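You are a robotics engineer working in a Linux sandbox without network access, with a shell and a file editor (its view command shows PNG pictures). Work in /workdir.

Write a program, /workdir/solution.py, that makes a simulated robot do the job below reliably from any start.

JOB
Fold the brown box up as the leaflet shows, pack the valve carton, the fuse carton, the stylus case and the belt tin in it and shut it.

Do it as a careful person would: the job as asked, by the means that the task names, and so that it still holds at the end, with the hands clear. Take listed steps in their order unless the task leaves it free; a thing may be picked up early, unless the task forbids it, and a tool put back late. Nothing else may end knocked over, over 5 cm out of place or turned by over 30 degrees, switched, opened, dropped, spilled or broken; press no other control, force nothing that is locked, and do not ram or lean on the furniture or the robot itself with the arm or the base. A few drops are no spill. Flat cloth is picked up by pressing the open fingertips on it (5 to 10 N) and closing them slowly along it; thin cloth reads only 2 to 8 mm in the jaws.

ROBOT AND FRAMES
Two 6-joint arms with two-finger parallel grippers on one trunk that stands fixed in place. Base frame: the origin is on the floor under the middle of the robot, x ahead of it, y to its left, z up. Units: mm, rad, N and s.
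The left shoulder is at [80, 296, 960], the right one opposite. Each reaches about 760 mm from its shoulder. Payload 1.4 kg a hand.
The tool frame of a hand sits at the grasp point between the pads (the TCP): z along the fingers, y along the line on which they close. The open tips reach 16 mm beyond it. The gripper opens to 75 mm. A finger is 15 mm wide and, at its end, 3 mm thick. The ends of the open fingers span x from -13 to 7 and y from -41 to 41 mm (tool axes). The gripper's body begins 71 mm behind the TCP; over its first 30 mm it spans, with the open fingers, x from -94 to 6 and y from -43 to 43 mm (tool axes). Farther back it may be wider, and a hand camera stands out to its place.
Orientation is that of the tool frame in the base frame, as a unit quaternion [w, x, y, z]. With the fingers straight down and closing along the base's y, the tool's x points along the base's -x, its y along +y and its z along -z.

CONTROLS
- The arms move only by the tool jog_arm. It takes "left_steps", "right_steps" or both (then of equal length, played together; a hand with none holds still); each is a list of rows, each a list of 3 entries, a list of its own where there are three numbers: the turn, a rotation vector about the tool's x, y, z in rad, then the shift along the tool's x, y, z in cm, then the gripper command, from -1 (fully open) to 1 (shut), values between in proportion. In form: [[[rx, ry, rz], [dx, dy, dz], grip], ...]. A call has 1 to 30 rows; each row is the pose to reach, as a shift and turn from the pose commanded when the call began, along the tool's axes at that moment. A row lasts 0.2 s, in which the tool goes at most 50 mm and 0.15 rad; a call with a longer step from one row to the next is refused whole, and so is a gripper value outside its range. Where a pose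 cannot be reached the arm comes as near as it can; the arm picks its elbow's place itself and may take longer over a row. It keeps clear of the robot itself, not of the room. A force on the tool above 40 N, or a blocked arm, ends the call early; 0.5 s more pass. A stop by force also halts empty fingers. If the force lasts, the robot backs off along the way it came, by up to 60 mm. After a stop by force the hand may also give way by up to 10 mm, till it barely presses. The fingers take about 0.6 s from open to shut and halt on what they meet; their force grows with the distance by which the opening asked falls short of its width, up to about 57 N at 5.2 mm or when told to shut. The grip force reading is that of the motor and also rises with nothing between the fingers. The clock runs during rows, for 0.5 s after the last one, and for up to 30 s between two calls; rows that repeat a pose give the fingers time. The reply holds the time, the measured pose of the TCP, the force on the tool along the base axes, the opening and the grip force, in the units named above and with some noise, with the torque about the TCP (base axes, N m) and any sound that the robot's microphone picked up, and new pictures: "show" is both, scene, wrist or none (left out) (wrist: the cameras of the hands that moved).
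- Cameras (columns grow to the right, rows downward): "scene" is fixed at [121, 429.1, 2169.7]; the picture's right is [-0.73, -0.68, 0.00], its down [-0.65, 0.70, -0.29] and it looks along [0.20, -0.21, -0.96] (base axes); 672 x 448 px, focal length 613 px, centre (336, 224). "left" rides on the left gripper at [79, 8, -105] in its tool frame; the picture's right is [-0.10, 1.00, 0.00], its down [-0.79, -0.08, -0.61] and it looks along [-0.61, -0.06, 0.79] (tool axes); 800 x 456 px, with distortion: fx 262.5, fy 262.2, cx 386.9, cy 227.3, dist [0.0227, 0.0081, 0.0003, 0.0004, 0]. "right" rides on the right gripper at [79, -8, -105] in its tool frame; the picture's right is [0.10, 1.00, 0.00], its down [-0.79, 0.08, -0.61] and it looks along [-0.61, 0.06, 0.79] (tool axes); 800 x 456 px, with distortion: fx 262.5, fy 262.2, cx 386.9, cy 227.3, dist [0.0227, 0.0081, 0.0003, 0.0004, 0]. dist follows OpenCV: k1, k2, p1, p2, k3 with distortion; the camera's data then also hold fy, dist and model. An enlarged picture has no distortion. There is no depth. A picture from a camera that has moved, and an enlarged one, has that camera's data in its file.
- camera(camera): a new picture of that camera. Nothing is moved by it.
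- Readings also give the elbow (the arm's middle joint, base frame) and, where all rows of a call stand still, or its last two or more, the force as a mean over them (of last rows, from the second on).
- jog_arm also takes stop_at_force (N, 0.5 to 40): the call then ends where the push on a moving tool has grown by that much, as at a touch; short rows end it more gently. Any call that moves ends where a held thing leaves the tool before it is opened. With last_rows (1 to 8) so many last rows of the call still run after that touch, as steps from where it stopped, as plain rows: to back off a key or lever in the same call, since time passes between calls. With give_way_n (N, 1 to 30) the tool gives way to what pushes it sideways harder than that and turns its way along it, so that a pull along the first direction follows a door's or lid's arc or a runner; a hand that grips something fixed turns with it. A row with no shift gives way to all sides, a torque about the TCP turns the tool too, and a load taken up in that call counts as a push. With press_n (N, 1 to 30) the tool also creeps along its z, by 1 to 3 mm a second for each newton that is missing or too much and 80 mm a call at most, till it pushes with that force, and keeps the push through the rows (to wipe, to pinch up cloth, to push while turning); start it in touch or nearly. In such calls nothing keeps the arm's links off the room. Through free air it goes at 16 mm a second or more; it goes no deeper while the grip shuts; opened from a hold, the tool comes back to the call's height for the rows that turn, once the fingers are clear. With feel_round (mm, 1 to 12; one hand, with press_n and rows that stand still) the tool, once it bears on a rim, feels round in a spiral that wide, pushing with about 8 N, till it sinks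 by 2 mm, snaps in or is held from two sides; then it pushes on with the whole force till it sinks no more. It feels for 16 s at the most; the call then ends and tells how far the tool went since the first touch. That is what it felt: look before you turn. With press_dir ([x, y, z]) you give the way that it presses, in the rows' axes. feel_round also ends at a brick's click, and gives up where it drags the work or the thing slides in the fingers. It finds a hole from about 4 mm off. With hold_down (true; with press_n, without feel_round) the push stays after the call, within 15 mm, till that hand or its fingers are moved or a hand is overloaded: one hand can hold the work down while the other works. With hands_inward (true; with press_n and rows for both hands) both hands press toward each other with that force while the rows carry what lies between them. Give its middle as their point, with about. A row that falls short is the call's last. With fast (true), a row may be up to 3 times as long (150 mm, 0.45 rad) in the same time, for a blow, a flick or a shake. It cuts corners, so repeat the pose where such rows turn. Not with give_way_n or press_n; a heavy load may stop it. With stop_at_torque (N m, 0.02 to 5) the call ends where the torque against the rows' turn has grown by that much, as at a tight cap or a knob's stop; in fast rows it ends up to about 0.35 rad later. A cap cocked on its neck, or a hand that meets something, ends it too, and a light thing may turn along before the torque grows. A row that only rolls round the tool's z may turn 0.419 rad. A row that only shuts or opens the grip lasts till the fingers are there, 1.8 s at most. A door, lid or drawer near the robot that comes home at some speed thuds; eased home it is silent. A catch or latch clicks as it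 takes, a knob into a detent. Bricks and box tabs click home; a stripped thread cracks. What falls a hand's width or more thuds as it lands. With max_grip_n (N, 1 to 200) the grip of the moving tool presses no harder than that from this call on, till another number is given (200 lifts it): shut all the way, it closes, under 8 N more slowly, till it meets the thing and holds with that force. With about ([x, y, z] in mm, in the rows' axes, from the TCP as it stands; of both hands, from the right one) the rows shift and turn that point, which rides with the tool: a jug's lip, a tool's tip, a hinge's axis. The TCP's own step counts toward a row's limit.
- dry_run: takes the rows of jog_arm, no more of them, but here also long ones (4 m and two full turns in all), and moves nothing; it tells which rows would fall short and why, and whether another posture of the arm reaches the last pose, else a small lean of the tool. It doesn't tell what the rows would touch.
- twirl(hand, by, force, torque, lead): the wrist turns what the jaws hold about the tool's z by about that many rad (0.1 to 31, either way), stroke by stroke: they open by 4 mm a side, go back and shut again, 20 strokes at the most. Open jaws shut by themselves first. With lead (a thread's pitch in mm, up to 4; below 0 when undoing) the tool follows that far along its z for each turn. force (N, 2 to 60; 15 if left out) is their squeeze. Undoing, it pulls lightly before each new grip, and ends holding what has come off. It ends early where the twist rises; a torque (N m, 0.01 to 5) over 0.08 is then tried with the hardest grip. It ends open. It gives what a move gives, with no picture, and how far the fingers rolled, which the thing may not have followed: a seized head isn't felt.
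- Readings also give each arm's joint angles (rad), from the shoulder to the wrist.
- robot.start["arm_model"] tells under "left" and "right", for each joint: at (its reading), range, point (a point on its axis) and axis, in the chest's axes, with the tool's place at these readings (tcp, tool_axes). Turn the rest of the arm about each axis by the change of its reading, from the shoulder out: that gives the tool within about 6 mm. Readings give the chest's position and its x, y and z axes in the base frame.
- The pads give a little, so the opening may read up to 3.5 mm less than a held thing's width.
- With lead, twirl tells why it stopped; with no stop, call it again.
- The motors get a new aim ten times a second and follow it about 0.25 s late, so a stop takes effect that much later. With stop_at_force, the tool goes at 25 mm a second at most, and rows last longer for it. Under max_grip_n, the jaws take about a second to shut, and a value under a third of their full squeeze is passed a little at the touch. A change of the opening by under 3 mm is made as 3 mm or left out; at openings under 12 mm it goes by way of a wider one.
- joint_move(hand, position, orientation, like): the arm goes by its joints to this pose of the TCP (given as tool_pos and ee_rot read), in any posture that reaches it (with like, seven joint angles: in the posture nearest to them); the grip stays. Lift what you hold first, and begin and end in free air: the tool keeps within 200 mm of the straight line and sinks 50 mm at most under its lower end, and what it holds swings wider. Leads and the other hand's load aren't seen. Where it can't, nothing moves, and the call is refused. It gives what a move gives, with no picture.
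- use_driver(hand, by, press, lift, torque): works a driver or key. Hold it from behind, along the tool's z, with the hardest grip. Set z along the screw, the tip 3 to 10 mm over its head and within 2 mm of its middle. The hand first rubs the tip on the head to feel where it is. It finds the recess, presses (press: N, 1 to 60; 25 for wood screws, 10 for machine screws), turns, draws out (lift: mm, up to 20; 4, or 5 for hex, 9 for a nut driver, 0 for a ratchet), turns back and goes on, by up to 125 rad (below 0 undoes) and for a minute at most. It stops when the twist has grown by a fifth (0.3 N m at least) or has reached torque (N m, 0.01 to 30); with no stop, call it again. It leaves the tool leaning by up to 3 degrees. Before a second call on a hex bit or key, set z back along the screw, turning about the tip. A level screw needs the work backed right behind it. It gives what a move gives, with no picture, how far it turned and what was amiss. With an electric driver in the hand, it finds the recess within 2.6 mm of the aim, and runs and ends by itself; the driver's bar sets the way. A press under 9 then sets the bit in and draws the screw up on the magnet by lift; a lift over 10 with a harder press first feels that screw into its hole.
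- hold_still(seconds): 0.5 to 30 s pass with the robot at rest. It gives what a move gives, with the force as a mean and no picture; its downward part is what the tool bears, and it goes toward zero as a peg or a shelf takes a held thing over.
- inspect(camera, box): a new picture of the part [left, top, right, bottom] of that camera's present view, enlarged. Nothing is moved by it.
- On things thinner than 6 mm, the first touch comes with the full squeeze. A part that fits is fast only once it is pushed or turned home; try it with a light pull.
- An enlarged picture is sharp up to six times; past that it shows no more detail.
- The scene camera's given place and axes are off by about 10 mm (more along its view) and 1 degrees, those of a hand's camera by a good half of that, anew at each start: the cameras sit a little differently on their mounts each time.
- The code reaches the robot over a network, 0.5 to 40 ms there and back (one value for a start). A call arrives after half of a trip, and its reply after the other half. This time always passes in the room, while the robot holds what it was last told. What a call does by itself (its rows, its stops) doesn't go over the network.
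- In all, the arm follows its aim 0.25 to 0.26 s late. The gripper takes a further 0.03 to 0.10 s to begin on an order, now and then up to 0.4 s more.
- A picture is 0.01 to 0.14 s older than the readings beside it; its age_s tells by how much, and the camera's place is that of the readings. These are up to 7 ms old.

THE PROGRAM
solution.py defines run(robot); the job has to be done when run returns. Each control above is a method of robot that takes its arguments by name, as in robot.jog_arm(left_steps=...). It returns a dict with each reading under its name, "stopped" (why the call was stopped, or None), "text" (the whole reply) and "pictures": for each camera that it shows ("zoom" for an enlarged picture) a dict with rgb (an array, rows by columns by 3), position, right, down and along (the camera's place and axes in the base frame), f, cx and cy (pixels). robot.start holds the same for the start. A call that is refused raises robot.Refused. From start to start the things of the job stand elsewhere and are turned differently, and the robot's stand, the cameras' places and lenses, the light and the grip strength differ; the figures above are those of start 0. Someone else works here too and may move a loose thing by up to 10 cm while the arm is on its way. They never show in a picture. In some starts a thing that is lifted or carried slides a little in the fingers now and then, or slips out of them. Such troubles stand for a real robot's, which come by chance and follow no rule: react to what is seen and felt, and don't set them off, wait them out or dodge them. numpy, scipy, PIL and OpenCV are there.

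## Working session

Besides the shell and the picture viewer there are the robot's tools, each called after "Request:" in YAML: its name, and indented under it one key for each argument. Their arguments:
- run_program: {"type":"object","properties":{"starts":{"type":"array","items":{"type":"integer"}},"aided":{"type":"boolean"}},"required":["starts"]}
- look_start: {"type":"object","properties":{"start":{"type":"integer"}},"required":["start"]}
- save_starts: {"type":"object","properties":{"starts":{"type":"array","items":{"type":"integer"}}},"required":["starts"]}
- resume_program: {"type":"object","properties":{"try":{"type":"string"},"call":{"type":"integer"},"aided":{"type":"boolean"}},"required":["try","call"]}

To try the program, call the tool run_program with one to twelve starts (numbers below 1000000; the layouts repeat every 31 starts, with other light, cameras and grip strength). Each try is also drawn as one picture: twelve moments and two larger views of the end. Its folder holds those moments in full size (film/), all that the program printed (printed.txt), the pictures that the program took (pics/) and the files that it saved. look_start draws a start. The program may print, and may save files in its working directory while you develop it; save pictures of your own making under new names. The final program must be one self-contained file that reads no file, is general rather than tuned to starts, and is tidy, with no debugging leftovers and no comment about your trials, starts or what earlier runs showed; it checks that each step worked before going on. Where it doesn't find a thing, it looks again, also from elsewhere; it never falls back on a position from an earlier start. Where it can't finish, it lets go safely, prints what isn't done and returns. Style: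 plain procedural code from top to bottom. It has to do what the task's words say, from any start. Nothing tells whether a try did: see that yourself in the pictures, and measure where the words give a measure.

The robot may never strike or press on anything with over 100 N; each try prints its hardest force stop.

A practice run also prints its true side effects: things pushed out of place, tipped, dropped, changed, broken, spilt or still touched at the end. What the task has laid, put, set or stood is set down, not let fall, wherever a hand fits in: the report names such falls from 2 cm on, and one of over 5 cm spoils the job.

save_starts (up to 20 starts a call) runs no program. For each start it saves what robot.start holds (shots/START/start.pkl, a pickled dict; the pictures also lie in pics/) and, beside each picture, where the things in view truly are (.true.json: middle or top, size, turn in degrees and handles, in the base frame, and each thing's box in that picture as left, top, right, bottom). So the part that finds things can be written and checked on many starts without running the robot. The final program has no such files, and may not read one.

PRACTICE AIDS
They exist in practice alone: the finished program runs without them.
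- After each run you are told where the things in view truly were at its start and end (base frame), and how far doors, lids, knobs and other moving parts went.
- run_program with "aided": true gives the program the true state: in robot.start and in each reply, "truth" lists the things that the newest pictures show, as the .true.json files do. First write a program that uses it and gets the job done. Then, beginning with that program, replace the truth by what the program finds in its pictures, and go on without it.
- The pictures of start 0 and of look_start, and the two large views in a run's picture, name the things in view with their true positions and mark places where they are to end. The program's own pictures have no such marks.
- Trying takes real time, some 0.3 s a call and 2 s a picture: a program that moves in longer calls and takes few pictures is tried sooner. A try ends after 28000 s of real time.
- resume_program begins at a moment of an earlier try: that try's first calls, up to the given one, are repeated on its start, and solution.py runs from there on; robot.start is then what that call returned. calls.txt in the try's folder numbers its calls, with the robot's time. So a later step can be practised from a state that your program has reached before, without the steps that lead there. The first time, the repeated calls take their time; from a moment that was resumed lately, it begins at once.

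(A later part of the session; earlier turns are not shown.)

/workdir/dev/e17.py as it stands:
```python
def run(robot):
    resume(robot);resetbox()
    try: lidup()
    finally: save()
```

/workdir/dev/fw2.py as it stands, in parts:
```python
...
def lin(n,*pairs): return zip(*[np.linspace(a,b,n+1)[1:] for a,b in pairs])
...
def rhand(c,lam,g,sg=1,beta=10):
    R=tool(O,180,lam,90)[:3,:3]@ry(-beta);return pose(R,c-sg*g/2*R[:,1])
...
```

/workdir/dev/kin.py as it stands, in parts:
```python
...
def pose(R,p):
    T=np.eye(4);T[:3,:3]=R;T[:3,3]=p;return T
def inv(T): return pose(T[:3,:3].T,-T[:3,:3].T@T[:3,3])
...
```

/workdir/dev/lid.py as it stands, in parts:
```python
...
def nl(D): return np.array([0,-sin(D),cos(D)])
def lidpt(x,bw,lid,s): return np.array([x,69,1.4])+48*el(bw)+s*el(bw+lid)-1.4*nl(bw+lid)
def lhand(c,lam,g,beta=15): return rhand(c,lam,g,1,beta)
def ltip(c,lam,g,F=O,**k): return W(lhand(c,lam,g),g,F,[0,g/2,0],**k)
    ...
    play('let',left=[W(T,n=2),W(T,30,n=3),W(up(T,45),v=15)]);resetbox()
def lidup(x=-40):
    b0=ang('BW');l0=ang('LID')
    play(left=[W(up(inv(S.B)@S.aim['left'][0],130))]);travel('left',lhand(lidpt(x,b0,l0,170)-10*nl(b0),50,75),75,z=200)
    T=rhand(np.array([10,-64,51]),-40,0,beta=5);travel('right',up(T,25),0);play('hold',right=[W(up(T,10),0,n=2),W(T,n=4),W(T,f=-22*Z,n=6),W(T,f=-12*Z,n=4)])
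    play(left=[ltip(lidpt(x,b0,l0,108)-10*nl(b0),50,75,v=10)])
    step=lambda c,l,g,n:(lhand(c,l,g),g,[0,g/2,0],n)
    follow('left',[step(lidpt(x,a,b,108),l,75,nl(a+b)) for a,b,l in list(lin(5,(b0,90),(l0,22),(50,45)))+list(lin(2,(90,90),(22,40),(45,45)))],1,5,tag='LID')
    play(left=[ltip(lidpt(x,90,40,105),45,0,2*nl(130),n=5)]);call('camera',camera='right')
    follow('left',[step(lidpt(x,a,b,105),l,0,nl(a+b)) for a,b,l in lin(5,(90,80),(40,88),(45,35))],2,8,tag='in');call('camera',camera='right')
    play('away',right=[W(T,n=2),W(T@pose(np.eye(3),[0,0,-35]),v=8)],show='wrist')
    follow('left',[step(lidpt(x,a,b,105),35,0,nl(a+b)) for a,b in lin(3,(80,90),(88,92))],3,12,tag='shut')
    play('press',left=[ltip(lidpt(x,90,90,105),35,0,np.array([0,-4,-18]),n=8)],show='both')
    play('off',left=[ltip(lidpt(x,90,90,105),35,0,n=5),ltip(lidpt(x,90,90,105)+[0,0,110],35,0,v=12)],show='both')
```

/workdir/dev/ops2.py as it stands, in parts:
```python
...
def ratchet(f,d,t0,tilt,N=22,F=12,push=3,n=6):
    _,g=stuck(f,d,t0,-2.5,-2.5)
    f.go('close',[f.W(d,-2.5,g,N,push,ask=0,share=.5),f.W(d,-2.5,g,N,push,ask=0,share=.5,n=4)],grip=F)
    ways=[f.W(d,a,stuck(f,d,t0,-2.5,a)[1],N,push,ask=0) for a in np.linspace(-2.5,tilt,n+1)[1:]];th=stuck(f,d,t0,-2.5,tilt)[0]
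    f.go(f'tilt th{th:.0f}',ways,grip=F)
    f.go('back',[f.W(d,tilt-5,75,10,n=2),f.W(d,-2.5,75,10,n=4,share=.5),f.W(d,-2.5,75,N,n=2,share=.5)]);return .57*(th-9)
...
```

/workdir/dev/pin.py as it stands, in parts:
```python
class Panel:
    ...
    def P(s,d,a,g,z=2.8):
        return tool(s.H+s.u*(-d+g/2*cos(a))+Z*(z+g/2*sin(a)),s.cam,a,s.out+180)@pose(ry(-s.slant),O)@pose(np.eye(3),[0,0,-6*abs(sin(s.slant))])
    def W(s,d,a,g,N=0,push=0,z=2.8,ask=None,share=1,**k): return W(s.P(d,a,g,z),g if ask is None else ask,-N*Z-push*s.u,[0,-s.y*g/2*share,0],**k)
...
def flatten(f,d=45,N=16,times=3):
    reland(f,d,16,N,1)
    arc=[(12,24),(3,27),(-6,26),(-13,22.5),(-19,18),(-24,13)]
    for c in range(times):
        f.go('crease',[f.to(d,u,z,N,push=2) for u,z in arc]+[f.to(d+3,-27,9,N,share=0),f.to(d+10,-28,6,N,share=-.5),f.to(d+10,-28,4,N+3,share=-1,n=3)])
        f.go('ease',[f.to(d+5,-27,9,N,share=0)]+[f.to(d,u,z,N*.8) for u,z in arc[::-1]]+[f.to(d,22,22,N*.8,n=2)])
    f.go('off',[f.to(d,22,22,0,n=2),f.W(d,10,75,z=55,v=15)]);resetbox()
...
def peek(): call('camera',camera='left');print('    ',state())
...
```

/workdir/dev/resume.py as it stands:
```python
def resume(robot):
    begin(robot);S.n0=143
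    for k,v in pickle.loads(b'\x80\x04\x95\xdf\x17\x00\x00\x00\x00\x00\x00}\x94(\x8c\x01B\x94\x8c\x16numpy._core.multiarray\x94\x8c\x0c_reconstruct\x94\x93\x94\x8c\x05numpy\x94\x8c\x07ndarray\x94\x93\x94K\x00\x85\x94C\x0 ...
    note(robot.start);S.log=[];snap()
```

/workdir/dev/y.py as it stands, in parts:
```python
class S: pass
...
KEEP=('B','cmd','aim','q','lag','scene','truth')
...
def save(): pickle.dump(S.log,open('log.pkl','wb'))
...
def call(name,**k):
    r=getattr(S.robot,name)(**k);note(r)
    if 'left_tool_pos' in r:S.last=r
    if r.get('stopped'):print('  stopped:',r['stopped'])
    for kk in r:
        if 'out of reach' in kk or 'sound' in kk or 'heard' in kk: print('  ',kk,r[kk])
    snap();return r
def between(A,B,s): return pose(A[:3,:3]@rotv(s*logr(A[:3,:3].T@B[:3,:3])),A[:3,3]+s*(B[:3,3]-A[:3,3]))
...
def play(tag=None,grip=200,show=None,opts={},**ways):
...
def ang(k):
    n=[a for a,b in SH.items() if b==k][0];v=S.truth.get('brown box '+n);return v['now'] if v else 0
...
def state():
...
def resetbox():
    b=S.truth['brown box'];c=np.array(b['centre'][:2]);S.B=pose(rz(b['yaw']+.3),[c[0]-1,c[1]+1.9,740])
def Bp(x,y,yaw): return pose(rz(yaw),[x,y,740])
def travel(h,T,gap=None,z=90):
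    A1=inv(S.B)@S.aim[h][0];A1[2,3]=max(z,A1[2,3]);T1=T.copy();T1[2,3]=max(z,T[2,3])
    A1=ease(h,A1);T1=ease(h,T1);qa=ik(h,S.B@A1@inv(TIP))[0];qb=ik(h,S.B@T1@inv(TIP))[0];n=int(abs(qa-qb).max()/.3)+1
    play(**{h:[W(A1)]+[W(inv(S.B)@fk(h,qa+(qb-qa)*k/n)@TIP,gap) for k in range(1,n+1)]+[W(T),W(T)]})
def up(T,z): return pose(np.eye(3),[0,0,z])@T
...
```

View /workdir/pics/m.png

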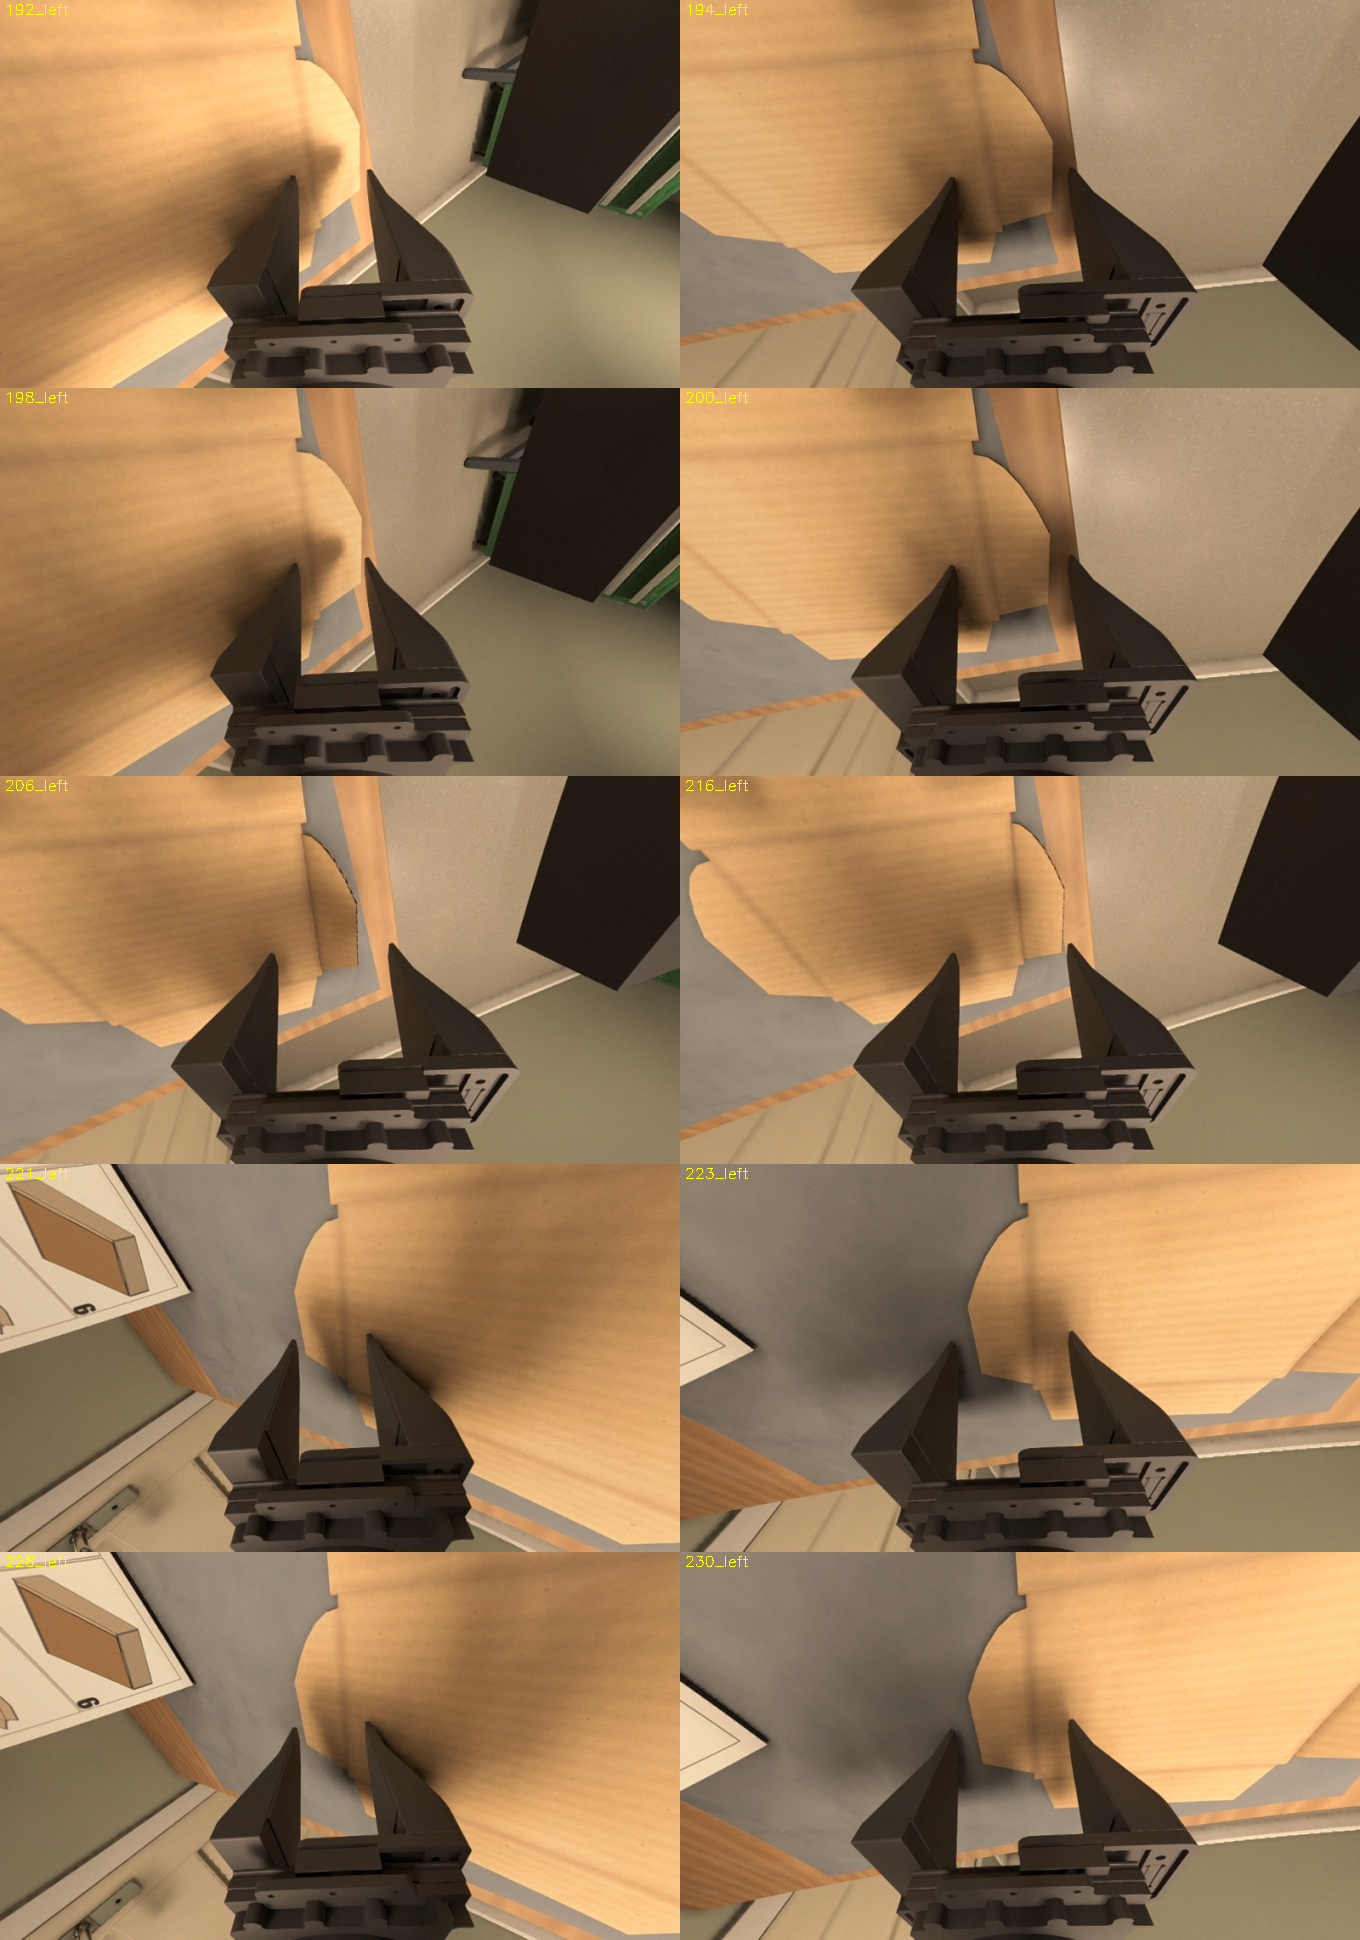

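```bash
cd /workdir
python3 dev/res.py 035_start2 202 135 && cat > dev/e19.py <<'E'
def run(robot):
    resume(robot);resetbox()
    try:
        T=rhand(np.array([-20,-65.5,28]),0,0,beta=10);travel('left',up(T,42),40,z=70);play('grip',left=[W(T,v=12),W(T),W(T,0),W(T,n=3)])
        A=S.B;B=Bp(345,160,-10);play('carry',left=[W(inv(A)@between(A,B,k/6)@T) for k in range(1,7)]);S.B=B
        play('let',left=[W(T,n=2),W(T,30,n=3),W(up(T,45),v=15)]);resetbox()
        for f in (Panel('LW',[-92.2,172],180,41,270),Panel('RW',[92.2,172],0,41,270),Panel('FL',[0,246],90,39.6,180)):
            travel('left',f.P(45,16,75,45),75);flatten(f);peek()
    finally: save()
E
./mk.sh dev/kin.py dev/y.py dev/ops2.py dev/fw2.py dev/lid.py dev/pin.py dev/resume.py dev/e19.py | tail -5 | cut -c1-200
```

```text
mock ok 31 calls 351 rows
```

Request:
resume_program:
  try: "035_start2"
  call: 202
  aided: true

```text
start 2: the program ran to its end; ended at 527 s after 34 calls; force stops 0; side effects: none; picture: runs/043_start2/film.png
truly, at the start (base frame, mm): brown box middle [432.0, 160.0, 741.0], turned 8.0 degrees; valve carton middle [302.0, -117.0, 762.0], turned -84.0 degrees; brown box inside top [432.0, 162.0, 743.0], turned 8.0 degrees; fuse carton middle [371.0, -142.0, 762.0], turned -99.0 degrees; stylus case middle [442.0, -107.0, 760.0], turned -78.0 degrees; belt tin middle [516.0, -137.0, 759.0], turned -90.0 degrees; brown box left side middle [313.0, 143.0, 741.0], turned to 0.0 degrees (shut 90.0, open 0.0); brown box left front ear middle [327.0, 49.0, 741.0], turned to -0.0 degrees (shut 90.0, open 0.0); brown box left back ear middle [300.0, 235.0, 741.0], turned to 0.0 degrees (shut 90.0, open 0.0); brown box front wall middle [446.0, 68.0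, 741.0], turned to -0.0 degrees (shut 90.0, open 0.0); brown box wall top middle [449.0, 40.0, 741.0], turned to -0.0 degrees (shut 90.0, open 0.0); brown box back wall middle [419.0, 252.0, 741.0], turned to -0.0 degrees (shut 90.0, open 0.0); brown box inner wall middle [453.0, 14.0, 741.0], turned to -0.0 degrees (shut 90.0, open 0.0); brown box left lid wing middle [298.0, 327.0, 741.0], turned to 0.0 degrees (shut 90.0, open 0.0); putty tin middle [520.0, -375.0, 757.0], turned -100.0 degrees; brown box lid middle [407.0, 339.0, 741.0], turned to -0.0 degrees (shut 90.0, open 0.0)
truly, at the end (base frame, mm): brown box middle [349.0, 165.0, 742.0], turned -11.0 degrees; valve carton middle [302.0, -117.0, 762.0], turned -84.0 degrees; brown box inside top [350.0, 167.0, 743.0], turned -11.0 degrees; fuse carton middle [371.0, -142.0, 762.0], turned -99.0 degrees; stylus case middle [442.0, -107.0, 760.0], turned -78.0 degrees; belt tin middle [516.0, -137.0, 759.0], turned -90.0 degrees; brown box lid flap middle [395.0, 405.0, 761.0], turned to 94.1 degrees (shut 90.0, open 0.0); brown box lid middle [383.0, 343.0, 741.0], turned to 0.0 degrees (shut 90.0, open 0.0); brown box right lid wing middle [474.0, 329.0, 759.0], turned to 89.5 degrees (shut 90.0, open 0.0); brown box left lid wing middle [293.0, 363.0, 759.0], turned to 87.6 degrees (shut 90.0, open 0.0); brown box back wall middle [367.0, 257.0, 742.0], turned to -0.0 degrees (shut 90.0, open 0.0); brown box right back ear middle [432.0, 222.0, 766.0], turned to 77.1 degrees (shut 90.0, open 0.0); brown box left back ear middle [294.0, 248.0, 765.0], turned to 77.6 degrees (shut 90.0, open 0.0); order board middle [416.0, -127.0, 745.0], turned -90.0 degrees; putty tin middle [520.0, -375.0, 757.0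], turned -100.0 degrees; brown box right side middle [445.0, 147.0, 766.0], turned to 88.8 degrees (shut 90.0, open 0.0)
truly, parts that move: brown box left side turns from 90 (shut) to 0 (open) degrees: 0 at the start, 0 to 90.9 on the way, 90.7 at the end; brown box left front ear turns from 90 (shut) to 0 (open) degrees: -0 at the start, -0 to -0 on the way, -0 at the end; brown box left back ear turns from 90 (shut) to 0 (open) degrees: 0 at the start, 0 to 77.7 on the way, 77.6 at the end; brown box front wall turns from 90 (shut) to 0 (open) degrees: -0 at the start, -0 to 89.6 on the way, 89.4 at the end; brown box wall top turns from 90 (shut) to 0 (open) degrees: -0 at the start, -0 to 83.7 on the way, 83.2 at the end; brown box back wall turns from 90 (shut) to 0 (open) degrees: -0 at the start, -0.1 to 0.1 on the way, -0 at the end; brown box inner wall turns from 90 (shut) to 0 (open) degrees: -0 at the start, -0 to 96.9 on the way, 95.9 at the end; brown box left lid wing turns from 90 (shut) to 0 (open) degrees: 0 at the start, 0 to 164.8 on the way, 87.6 at the end
#204 grip L d[-2.  -0.5 -1.4] F[ 1 -1  1] g8.9/50  LS91 RS89 LB78 RF90 RB77 FW90 WT84 IW97 box376,153,742,y-20,t0
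#205 carry L d[-1.3  0.2 -0.5] F[ 1 -1 -1] g8.9/50  box349,163,742,y-11,t0
#206 let L d[-0.5 -0.2  1.1] F[ 1  0 -1] g30.0/0 
#209 crease L d[-20.    1.   -0.2] F[ 0  1 17] g27.0/0  LW165 RW77 FL77
#210 ease L d[-11.    1.6   1. ] F[ 4  1 10] g69.6/0  LW88
#211 crease L d[-26.7   1.8   0.1] F[ 2  3 17] g27.4/0  LW147
#212 ease L d[-16.3   2.3   1.7] F[ 2  2 14] g69.2/0  LW88
#213 crease L d[-29.4   3.    0.7] F[ 0  1 19] g27.4/1  LW134 box347,164,742,y-11,t0
#214 ease L d[-19.5   2.7   1.9] F[ 1  1 11] g69.2/0  LW88
#215 off L d[-2.9 -0.4 -0.4] F[ 1  0 -2] g72.5/0 
     
#219 crease L d[ 7.4 -1.1 -3.4] F[-1  0 16] g27.0/0  RW165
#220 ease L d[ 0.7 -0.3 -1.8] F[-5 -2 12] g69.6/0  RW88
#221 crease L d[10.8 -2.2 -3.1] F[-3 -2 16] g27.8/2  RW158 box349,163,742,y-11,t0
#222 ease L d[ 3.7 -0.6 -1.1] F[-2 -1 11] g69.2/0  RW90
#223 crease L d[14.1 -0.2 -2.7] F[-1 -1 15] g27.4/1  RW152
#224 ease L d[ 5.9 -0.1 -1.1] F[-2 -1 11] g69.2/0  RW90
#225 off L d[0.1 0.5 0.7] F[ 3  2 -1] g72.5/0 
     
#229 crease L d[-1.9 11.4 -2.6] F[ 0  3 15] g26.3/0  FL170
#230 ease L d[-2.6  4.1 -0.7] F[-2  0  8] g68.8/0  FL90
#231 crease L d[-2.4 14.  -2.6] F[-1  2 16] g26.3/0  FL168 box349,165,742,y-11,t0
#232 ease L d[-2.1  5.5 -0.4] F[-1  1 10] g69.6/0  FL93
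#233 crease L d[-1.8 15.6 -2.2] F[-2  1 15] g26.3/0  FL166
#234 ease L d[-2.1  7.3 -0.4] F[-1  1 11] g68.8/0  FL94
#235 off L d[ 2.  -0.   1.2] F[ 0  0 -1] g75.1/0
```

```bash
cd /workdir
python3 dev/res.py 043_start2 236 202 && python3 - <<'E'
s=open('dev/lid.py').read()
s=s[:s.index('def lidup')]+'''def lidup(x=-40):
    b0=ang('BW');l0=ang('LID')
    play(left=[W(up(inv(S.B)@S.aim['left'][0],130))]);travel('left',lhand(lidpt(x,b0,l0,170)-10*nl(b0),50,75),75,z=200)
    T=rhand(np.array([10,-65,51]),-45,0,beta=5);travel('right',up(T,25),0);play('hold',right=[W(up(T,10),0,n=2),W(T,n=4),W(T,f=-22*Z,n=6),W(T,f=-12*Z,n=4)])
    play(left=[ltip(lidpt(x,b0,l0,108)-10*nl(b0),50,75,v=10)])
    play('raise',left=[ltip(lidpt(x,a,b,108),l,75,F*nl(a+b)) for a,b,l,F in list(lin(8,(b0,88),(l0,16),(50,45),(.5,1.2)))+list(lin(3,(88,90),(16,38),(45,45),(1.2,2)))])
    play('wings',left=[ltip(lidpt(x,90,b,108),45,75,2.2*nl(90+b)) for b in (42,46,50,54,54)]);call('camera',camera='right');print(state())
    play('away',right=[W(T,n=2),W(T@pose(np.eye(3),[0,0,-45]),v=12)],left=[ltip(lidpt(x,90,54,108),45,75,-2.5*Z,n=3)],show='wrist')
    for b in (62,68,74,80,86,90):play(f'lid{b}',left=[ltip(lidpt(x,90,b,108),45,75,-3*Z,n=3)],show='scene')
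    play('press',left=[ltip(lidpt(x,90,90,108),45,75,np.array([0,0,-15]),n=8)]);call('camera',camera='right');print(state())
    play('off',left=[ltip(lidpt(x,90,90,108),45,75,n=5),ltip(lidpt(x,90,90,108)+[0,0,110],35,75,v=12)],show='both');call('hold_still',seconds=5);call('camera',camera='right');print(state())
'''
open('dev/lid.py','w').write(s)
E
sed -i 's/try: lidup/try: backwall();lidup/' dev/e17.py; ./mk.sh dev/kin.py dev/y.py dev/ops2.py dev/fw2.py dev/lid.py dev/resume.py dev/e17.py | tail -5 | cut -c1-200
```

```text
mock ok 29 calls 224 rows
```

Request:
resume_program:
  try: "043_start2"
  call: 236
  aided: true

```text
start 2: the program ran to its end; ended at 592 s after 33 calls; force stops 0; side effects: spares box lid is still touched; picture: runs/044_start2/film.png
truly, at the start (base frame, mm): brown box middle [432.0, 160.0, 741.0], turned 8.0 degrees; valve carton middle [302.0, -117.0, 762.0], turned -84.0 degrees; brown box inside top [432.0, 162.0, 743.0], turned 8.0 degrees; fuse carton middle [371.0, -142.0, 762.0], turned -99.0 degrees; stylus case middle [442.0, -107.0, 760.0], turned -78.0 degrees; belt tin middle [516.0, -137.0, 759.0], turned -90.0 degrees; brown box left side middle [313.0, 143.0, 741.0], turned to 0.0 degrees (shut 90.0, open 0.0); brown box left front ear middle [327.0, 49.0, 741.0], turned to -0.0 degrees (shut 90.0, open 0.0); brown box left back ear middle [300.0, 235.0, 741.0], turned to 0.0 degrees (shut 90.0, open 0.0); brown box front wall middle [446.0, 68.0, 741.0], turned to -0.0 degrees (shut 90.0, open 0.0); brown box wall top middle [449.0, 40.0, 741.0], turned to -0.0 degrees (shut 90.0, open 0.0); brown box back wall middle [419.0, 252.0, 741.0], turned to -0.0 degrees (shut 90.0, open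 0.0); brown box inner wall middle [453.0, 14.0, 741.0], turned to -0.0 degrees (shut 90.0, open 0.0); brown box left lid wing middle [298.0, 327.0, 741.0], turned to 0.0 degrees (shut 90.0, open 0.0); putty tin middle [520.0, -375.0, 757.0], turned -100.0 degrees; brown box lid middle [407.0, 339.0, 741.0], turned to -0.0 degrees (shut 90.0, open 0.0)
truly, at the end (base frame, mm): brown box middle [395.0, 56.0, 741.0], turned 14.0 degrees; valve carton middle [302.0, -117.0, 762.0], turned -84.0 degrees; brown box inside top [394.0, 57.0, 743.0], turned 14.0 degrees; fuse carton middle [371.0, -142.0, 762.0], turned -99.0 degrees; stylus case middle [442.0, -107.0, 760.0], turned -78.0 degrees; belt tin middle [516.0, -137.0, 759.0], turned -90.0 degrees; brown box lid flap middle [382.0, 111.0, 904.0], turned to 93.1 degrees (shut 90.0, open 0.0); brown box wall top middle [410.0, -9.0, 790.0], turned to 87.6 degrees (shut 90.0, open 0.0); brown box inner wall middle [409.0, -5.0, 766.0], turned to 91.6 degrees (shut 90.0, open 0.0); brown box lid middle [375.0, 139.0, 845.0], turned to 43.2 degrees (shut 90.0, open 0.0); brown box front wall middle [411.0, -12.0, 766.0], turned to 89.4 degrees (shut 90.0, open 0.0); brown box left lid wing middle [289.0, 100.0, 845.0], turned to 87.5 degrees (shut 90.0, open 0.0); brown box left side middle [301.0, 33.0, 766.0], turned to 89.0 degrees (shut 90.0, open 0.0); brown box left front ear middle [344.0, -24.0, 766.0], turned to 89.6 degrees (shut 90.0, open 0.0); brown box left back ear middle [311.0, 105.0, 766.0], turned to 86.8 degrees (shut 90.0, open 0.0); brown box back wall middle [375.0, 136.0, 762.0], turned to 55.9 degrees (shut 90.0, open 0.0)
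truly, parts that move: brown box left side turns from 90 (shut) to 0 (open) degrees: 0 at the start, 0 to 90.9 on the way, 89 at the end; brown box left front ear turns from 90 (shut) to 0 (open) degrees: -0 at the start, -0 to 89.6 on the way, 89.6 at the end; brown box left back ear turns from 90 (shut) to 0 (open) degrees: 0 at the start, 0 to 90.1 on the way, 86.8 at the end; brown box front wall turns from 90 (shut) to 0 (open) degrees: -0 at the start, -0 to 90.6 on the way, 89.4 at the end; brown box wall top turns from 90 (shut) to 0 (open) degrees: -0 at the start, -0 to 87.6 on the way, 87.6 at the end; brown box back wall turns from 90 (shut) to 0 (open) degrees: -0 at the start, -0.4 to 90.5 on the way, 55.9 at the end; brown box inner wall turns from 90 (shut) to 0 (open) degrees: -0 at the start, -0 to 101.5 on the way, 91.6 at the end; brown box left lid wing turns from 90 (shut) to 0 (open) degrees: 0 at the start, 0 to 164.8 on the way, 87.5 at the end
#238 grip L d[-2.1  1.2 -1.1] F[ 1 -1  1] g8.9/50  LS91 RS89 LB78 RF90 RB77 FW90 WT83 IW97 box351,171,742,y-11,t0
#239 carry L d[-1.7 -0.1 -1. ] F[-4  1  0] g8.9/50  box388,151,743,y2,t0
#240 tip L d[ 0.1 -6.  -4.2] F[ 3 -2  6] g9.2/50  WT85 BW11 box389,150,755,y3,t11
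#241 tip L d[-1.8 -6.1 -1.7] F[ 2 -2  6] g9.2/50  IW95 BW17 box387,153,771,y3,t22
#242 tip L d[-1.6 -7.4  3.9] F[ 2 -2  8] g10.0/50  LS89 LB80 RB79 WT86 BW20 box387,160,789,y3,t33
#243 tip L d[-1.5 -7.9  7. ] F[-1 -2 13] g10.7/51  RB80 BW25 box386,170,803,y2,t43
#244 tip L d[-2.8 -1.2 -3.2] F[ 1  0 11] g8.9/50  LB87 RB87 WT80 IW100 BW59 LID4 box385,183,800,y2,t59
#245 tip L d[-2.6  0.1 -3. ] F[-1 -1  9] g8.9/50  BW71 box385,196,807,y2,t71
#246 tip L d[-3.9 -0.6 -3.6] F[-4  0  9] g8.9/50  LB89 RB89 BW83 box385,210,810,y2,t83
#247 down L d[-2.  -0.5 -1.3] F[-3  2  0] g8.9/50  LB83 RB83 WT79 BW32 box388,152,742,y3,t0
#248 carry L d[-1.2  0.8 -0.8] F[ 3 -2 -2] g8.9/50  box388,153,742,y-10,t0
#249 let L d[-0.5 -0.7  0.9] F[ 0  1 -1] g30.3/0 
#253 hold R d[-3.  -4.  -7.3] F[-1 -5 11] g0.0/38  LW88 FL94
#255 raise L d[ 0.2  0.9 -1.4] F[1 3 3] g75.1/0  LID38 RW89
#256 wings L d[ 0.6  2.1 -3. ] F[0 1 2] g74.7/1  LID56

#258 away R d[-1.3 -1.2 -1.8] F[ 2  2 -1] g0.0/39 L d[ 0.2  1.6 -5. ] F[1 1 1] g74.7/0  LF90 LB90
#259 lid62 L d[-0.6  2.8 -5.8] F[-1  2  2] g74.7/0  LID65
#260 lid68 L d[-0.4  3.8 -4.8] F[2 2 3] g74.7/0  LID71
#261 lid74 L d[2.3 4.3 5. ] F[ 1  5 10] g74.4/0  box389,150,741,y-9,t0
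#262 lid80 L d[ 6.3  0.1 15.5] F[-2  5 14] g74.4/0  BW90 box392,140,741,y-9,t0
#263 lid86 L d[10.7 -3.5 26.9] F[-3  6 18] g74.0/0  WT81 IW98 box396,131,741,y-11,t0
#264 lid90 L d[12.7 -7.2 34.3] F[-3  7 20] g73.6/0  WT82 IW97 box398,126,741,y-11,t0
#265 press L d[ 8.5 -6.6 27.7] F[-3  7 27] g73.3/0  WT87 IW92

#267 off L d[-0.8 -0.   1. ] F[ 0  0 -3] g74.7/0  LB87 BW56 LID43 box395,56,741,y13,t0
```

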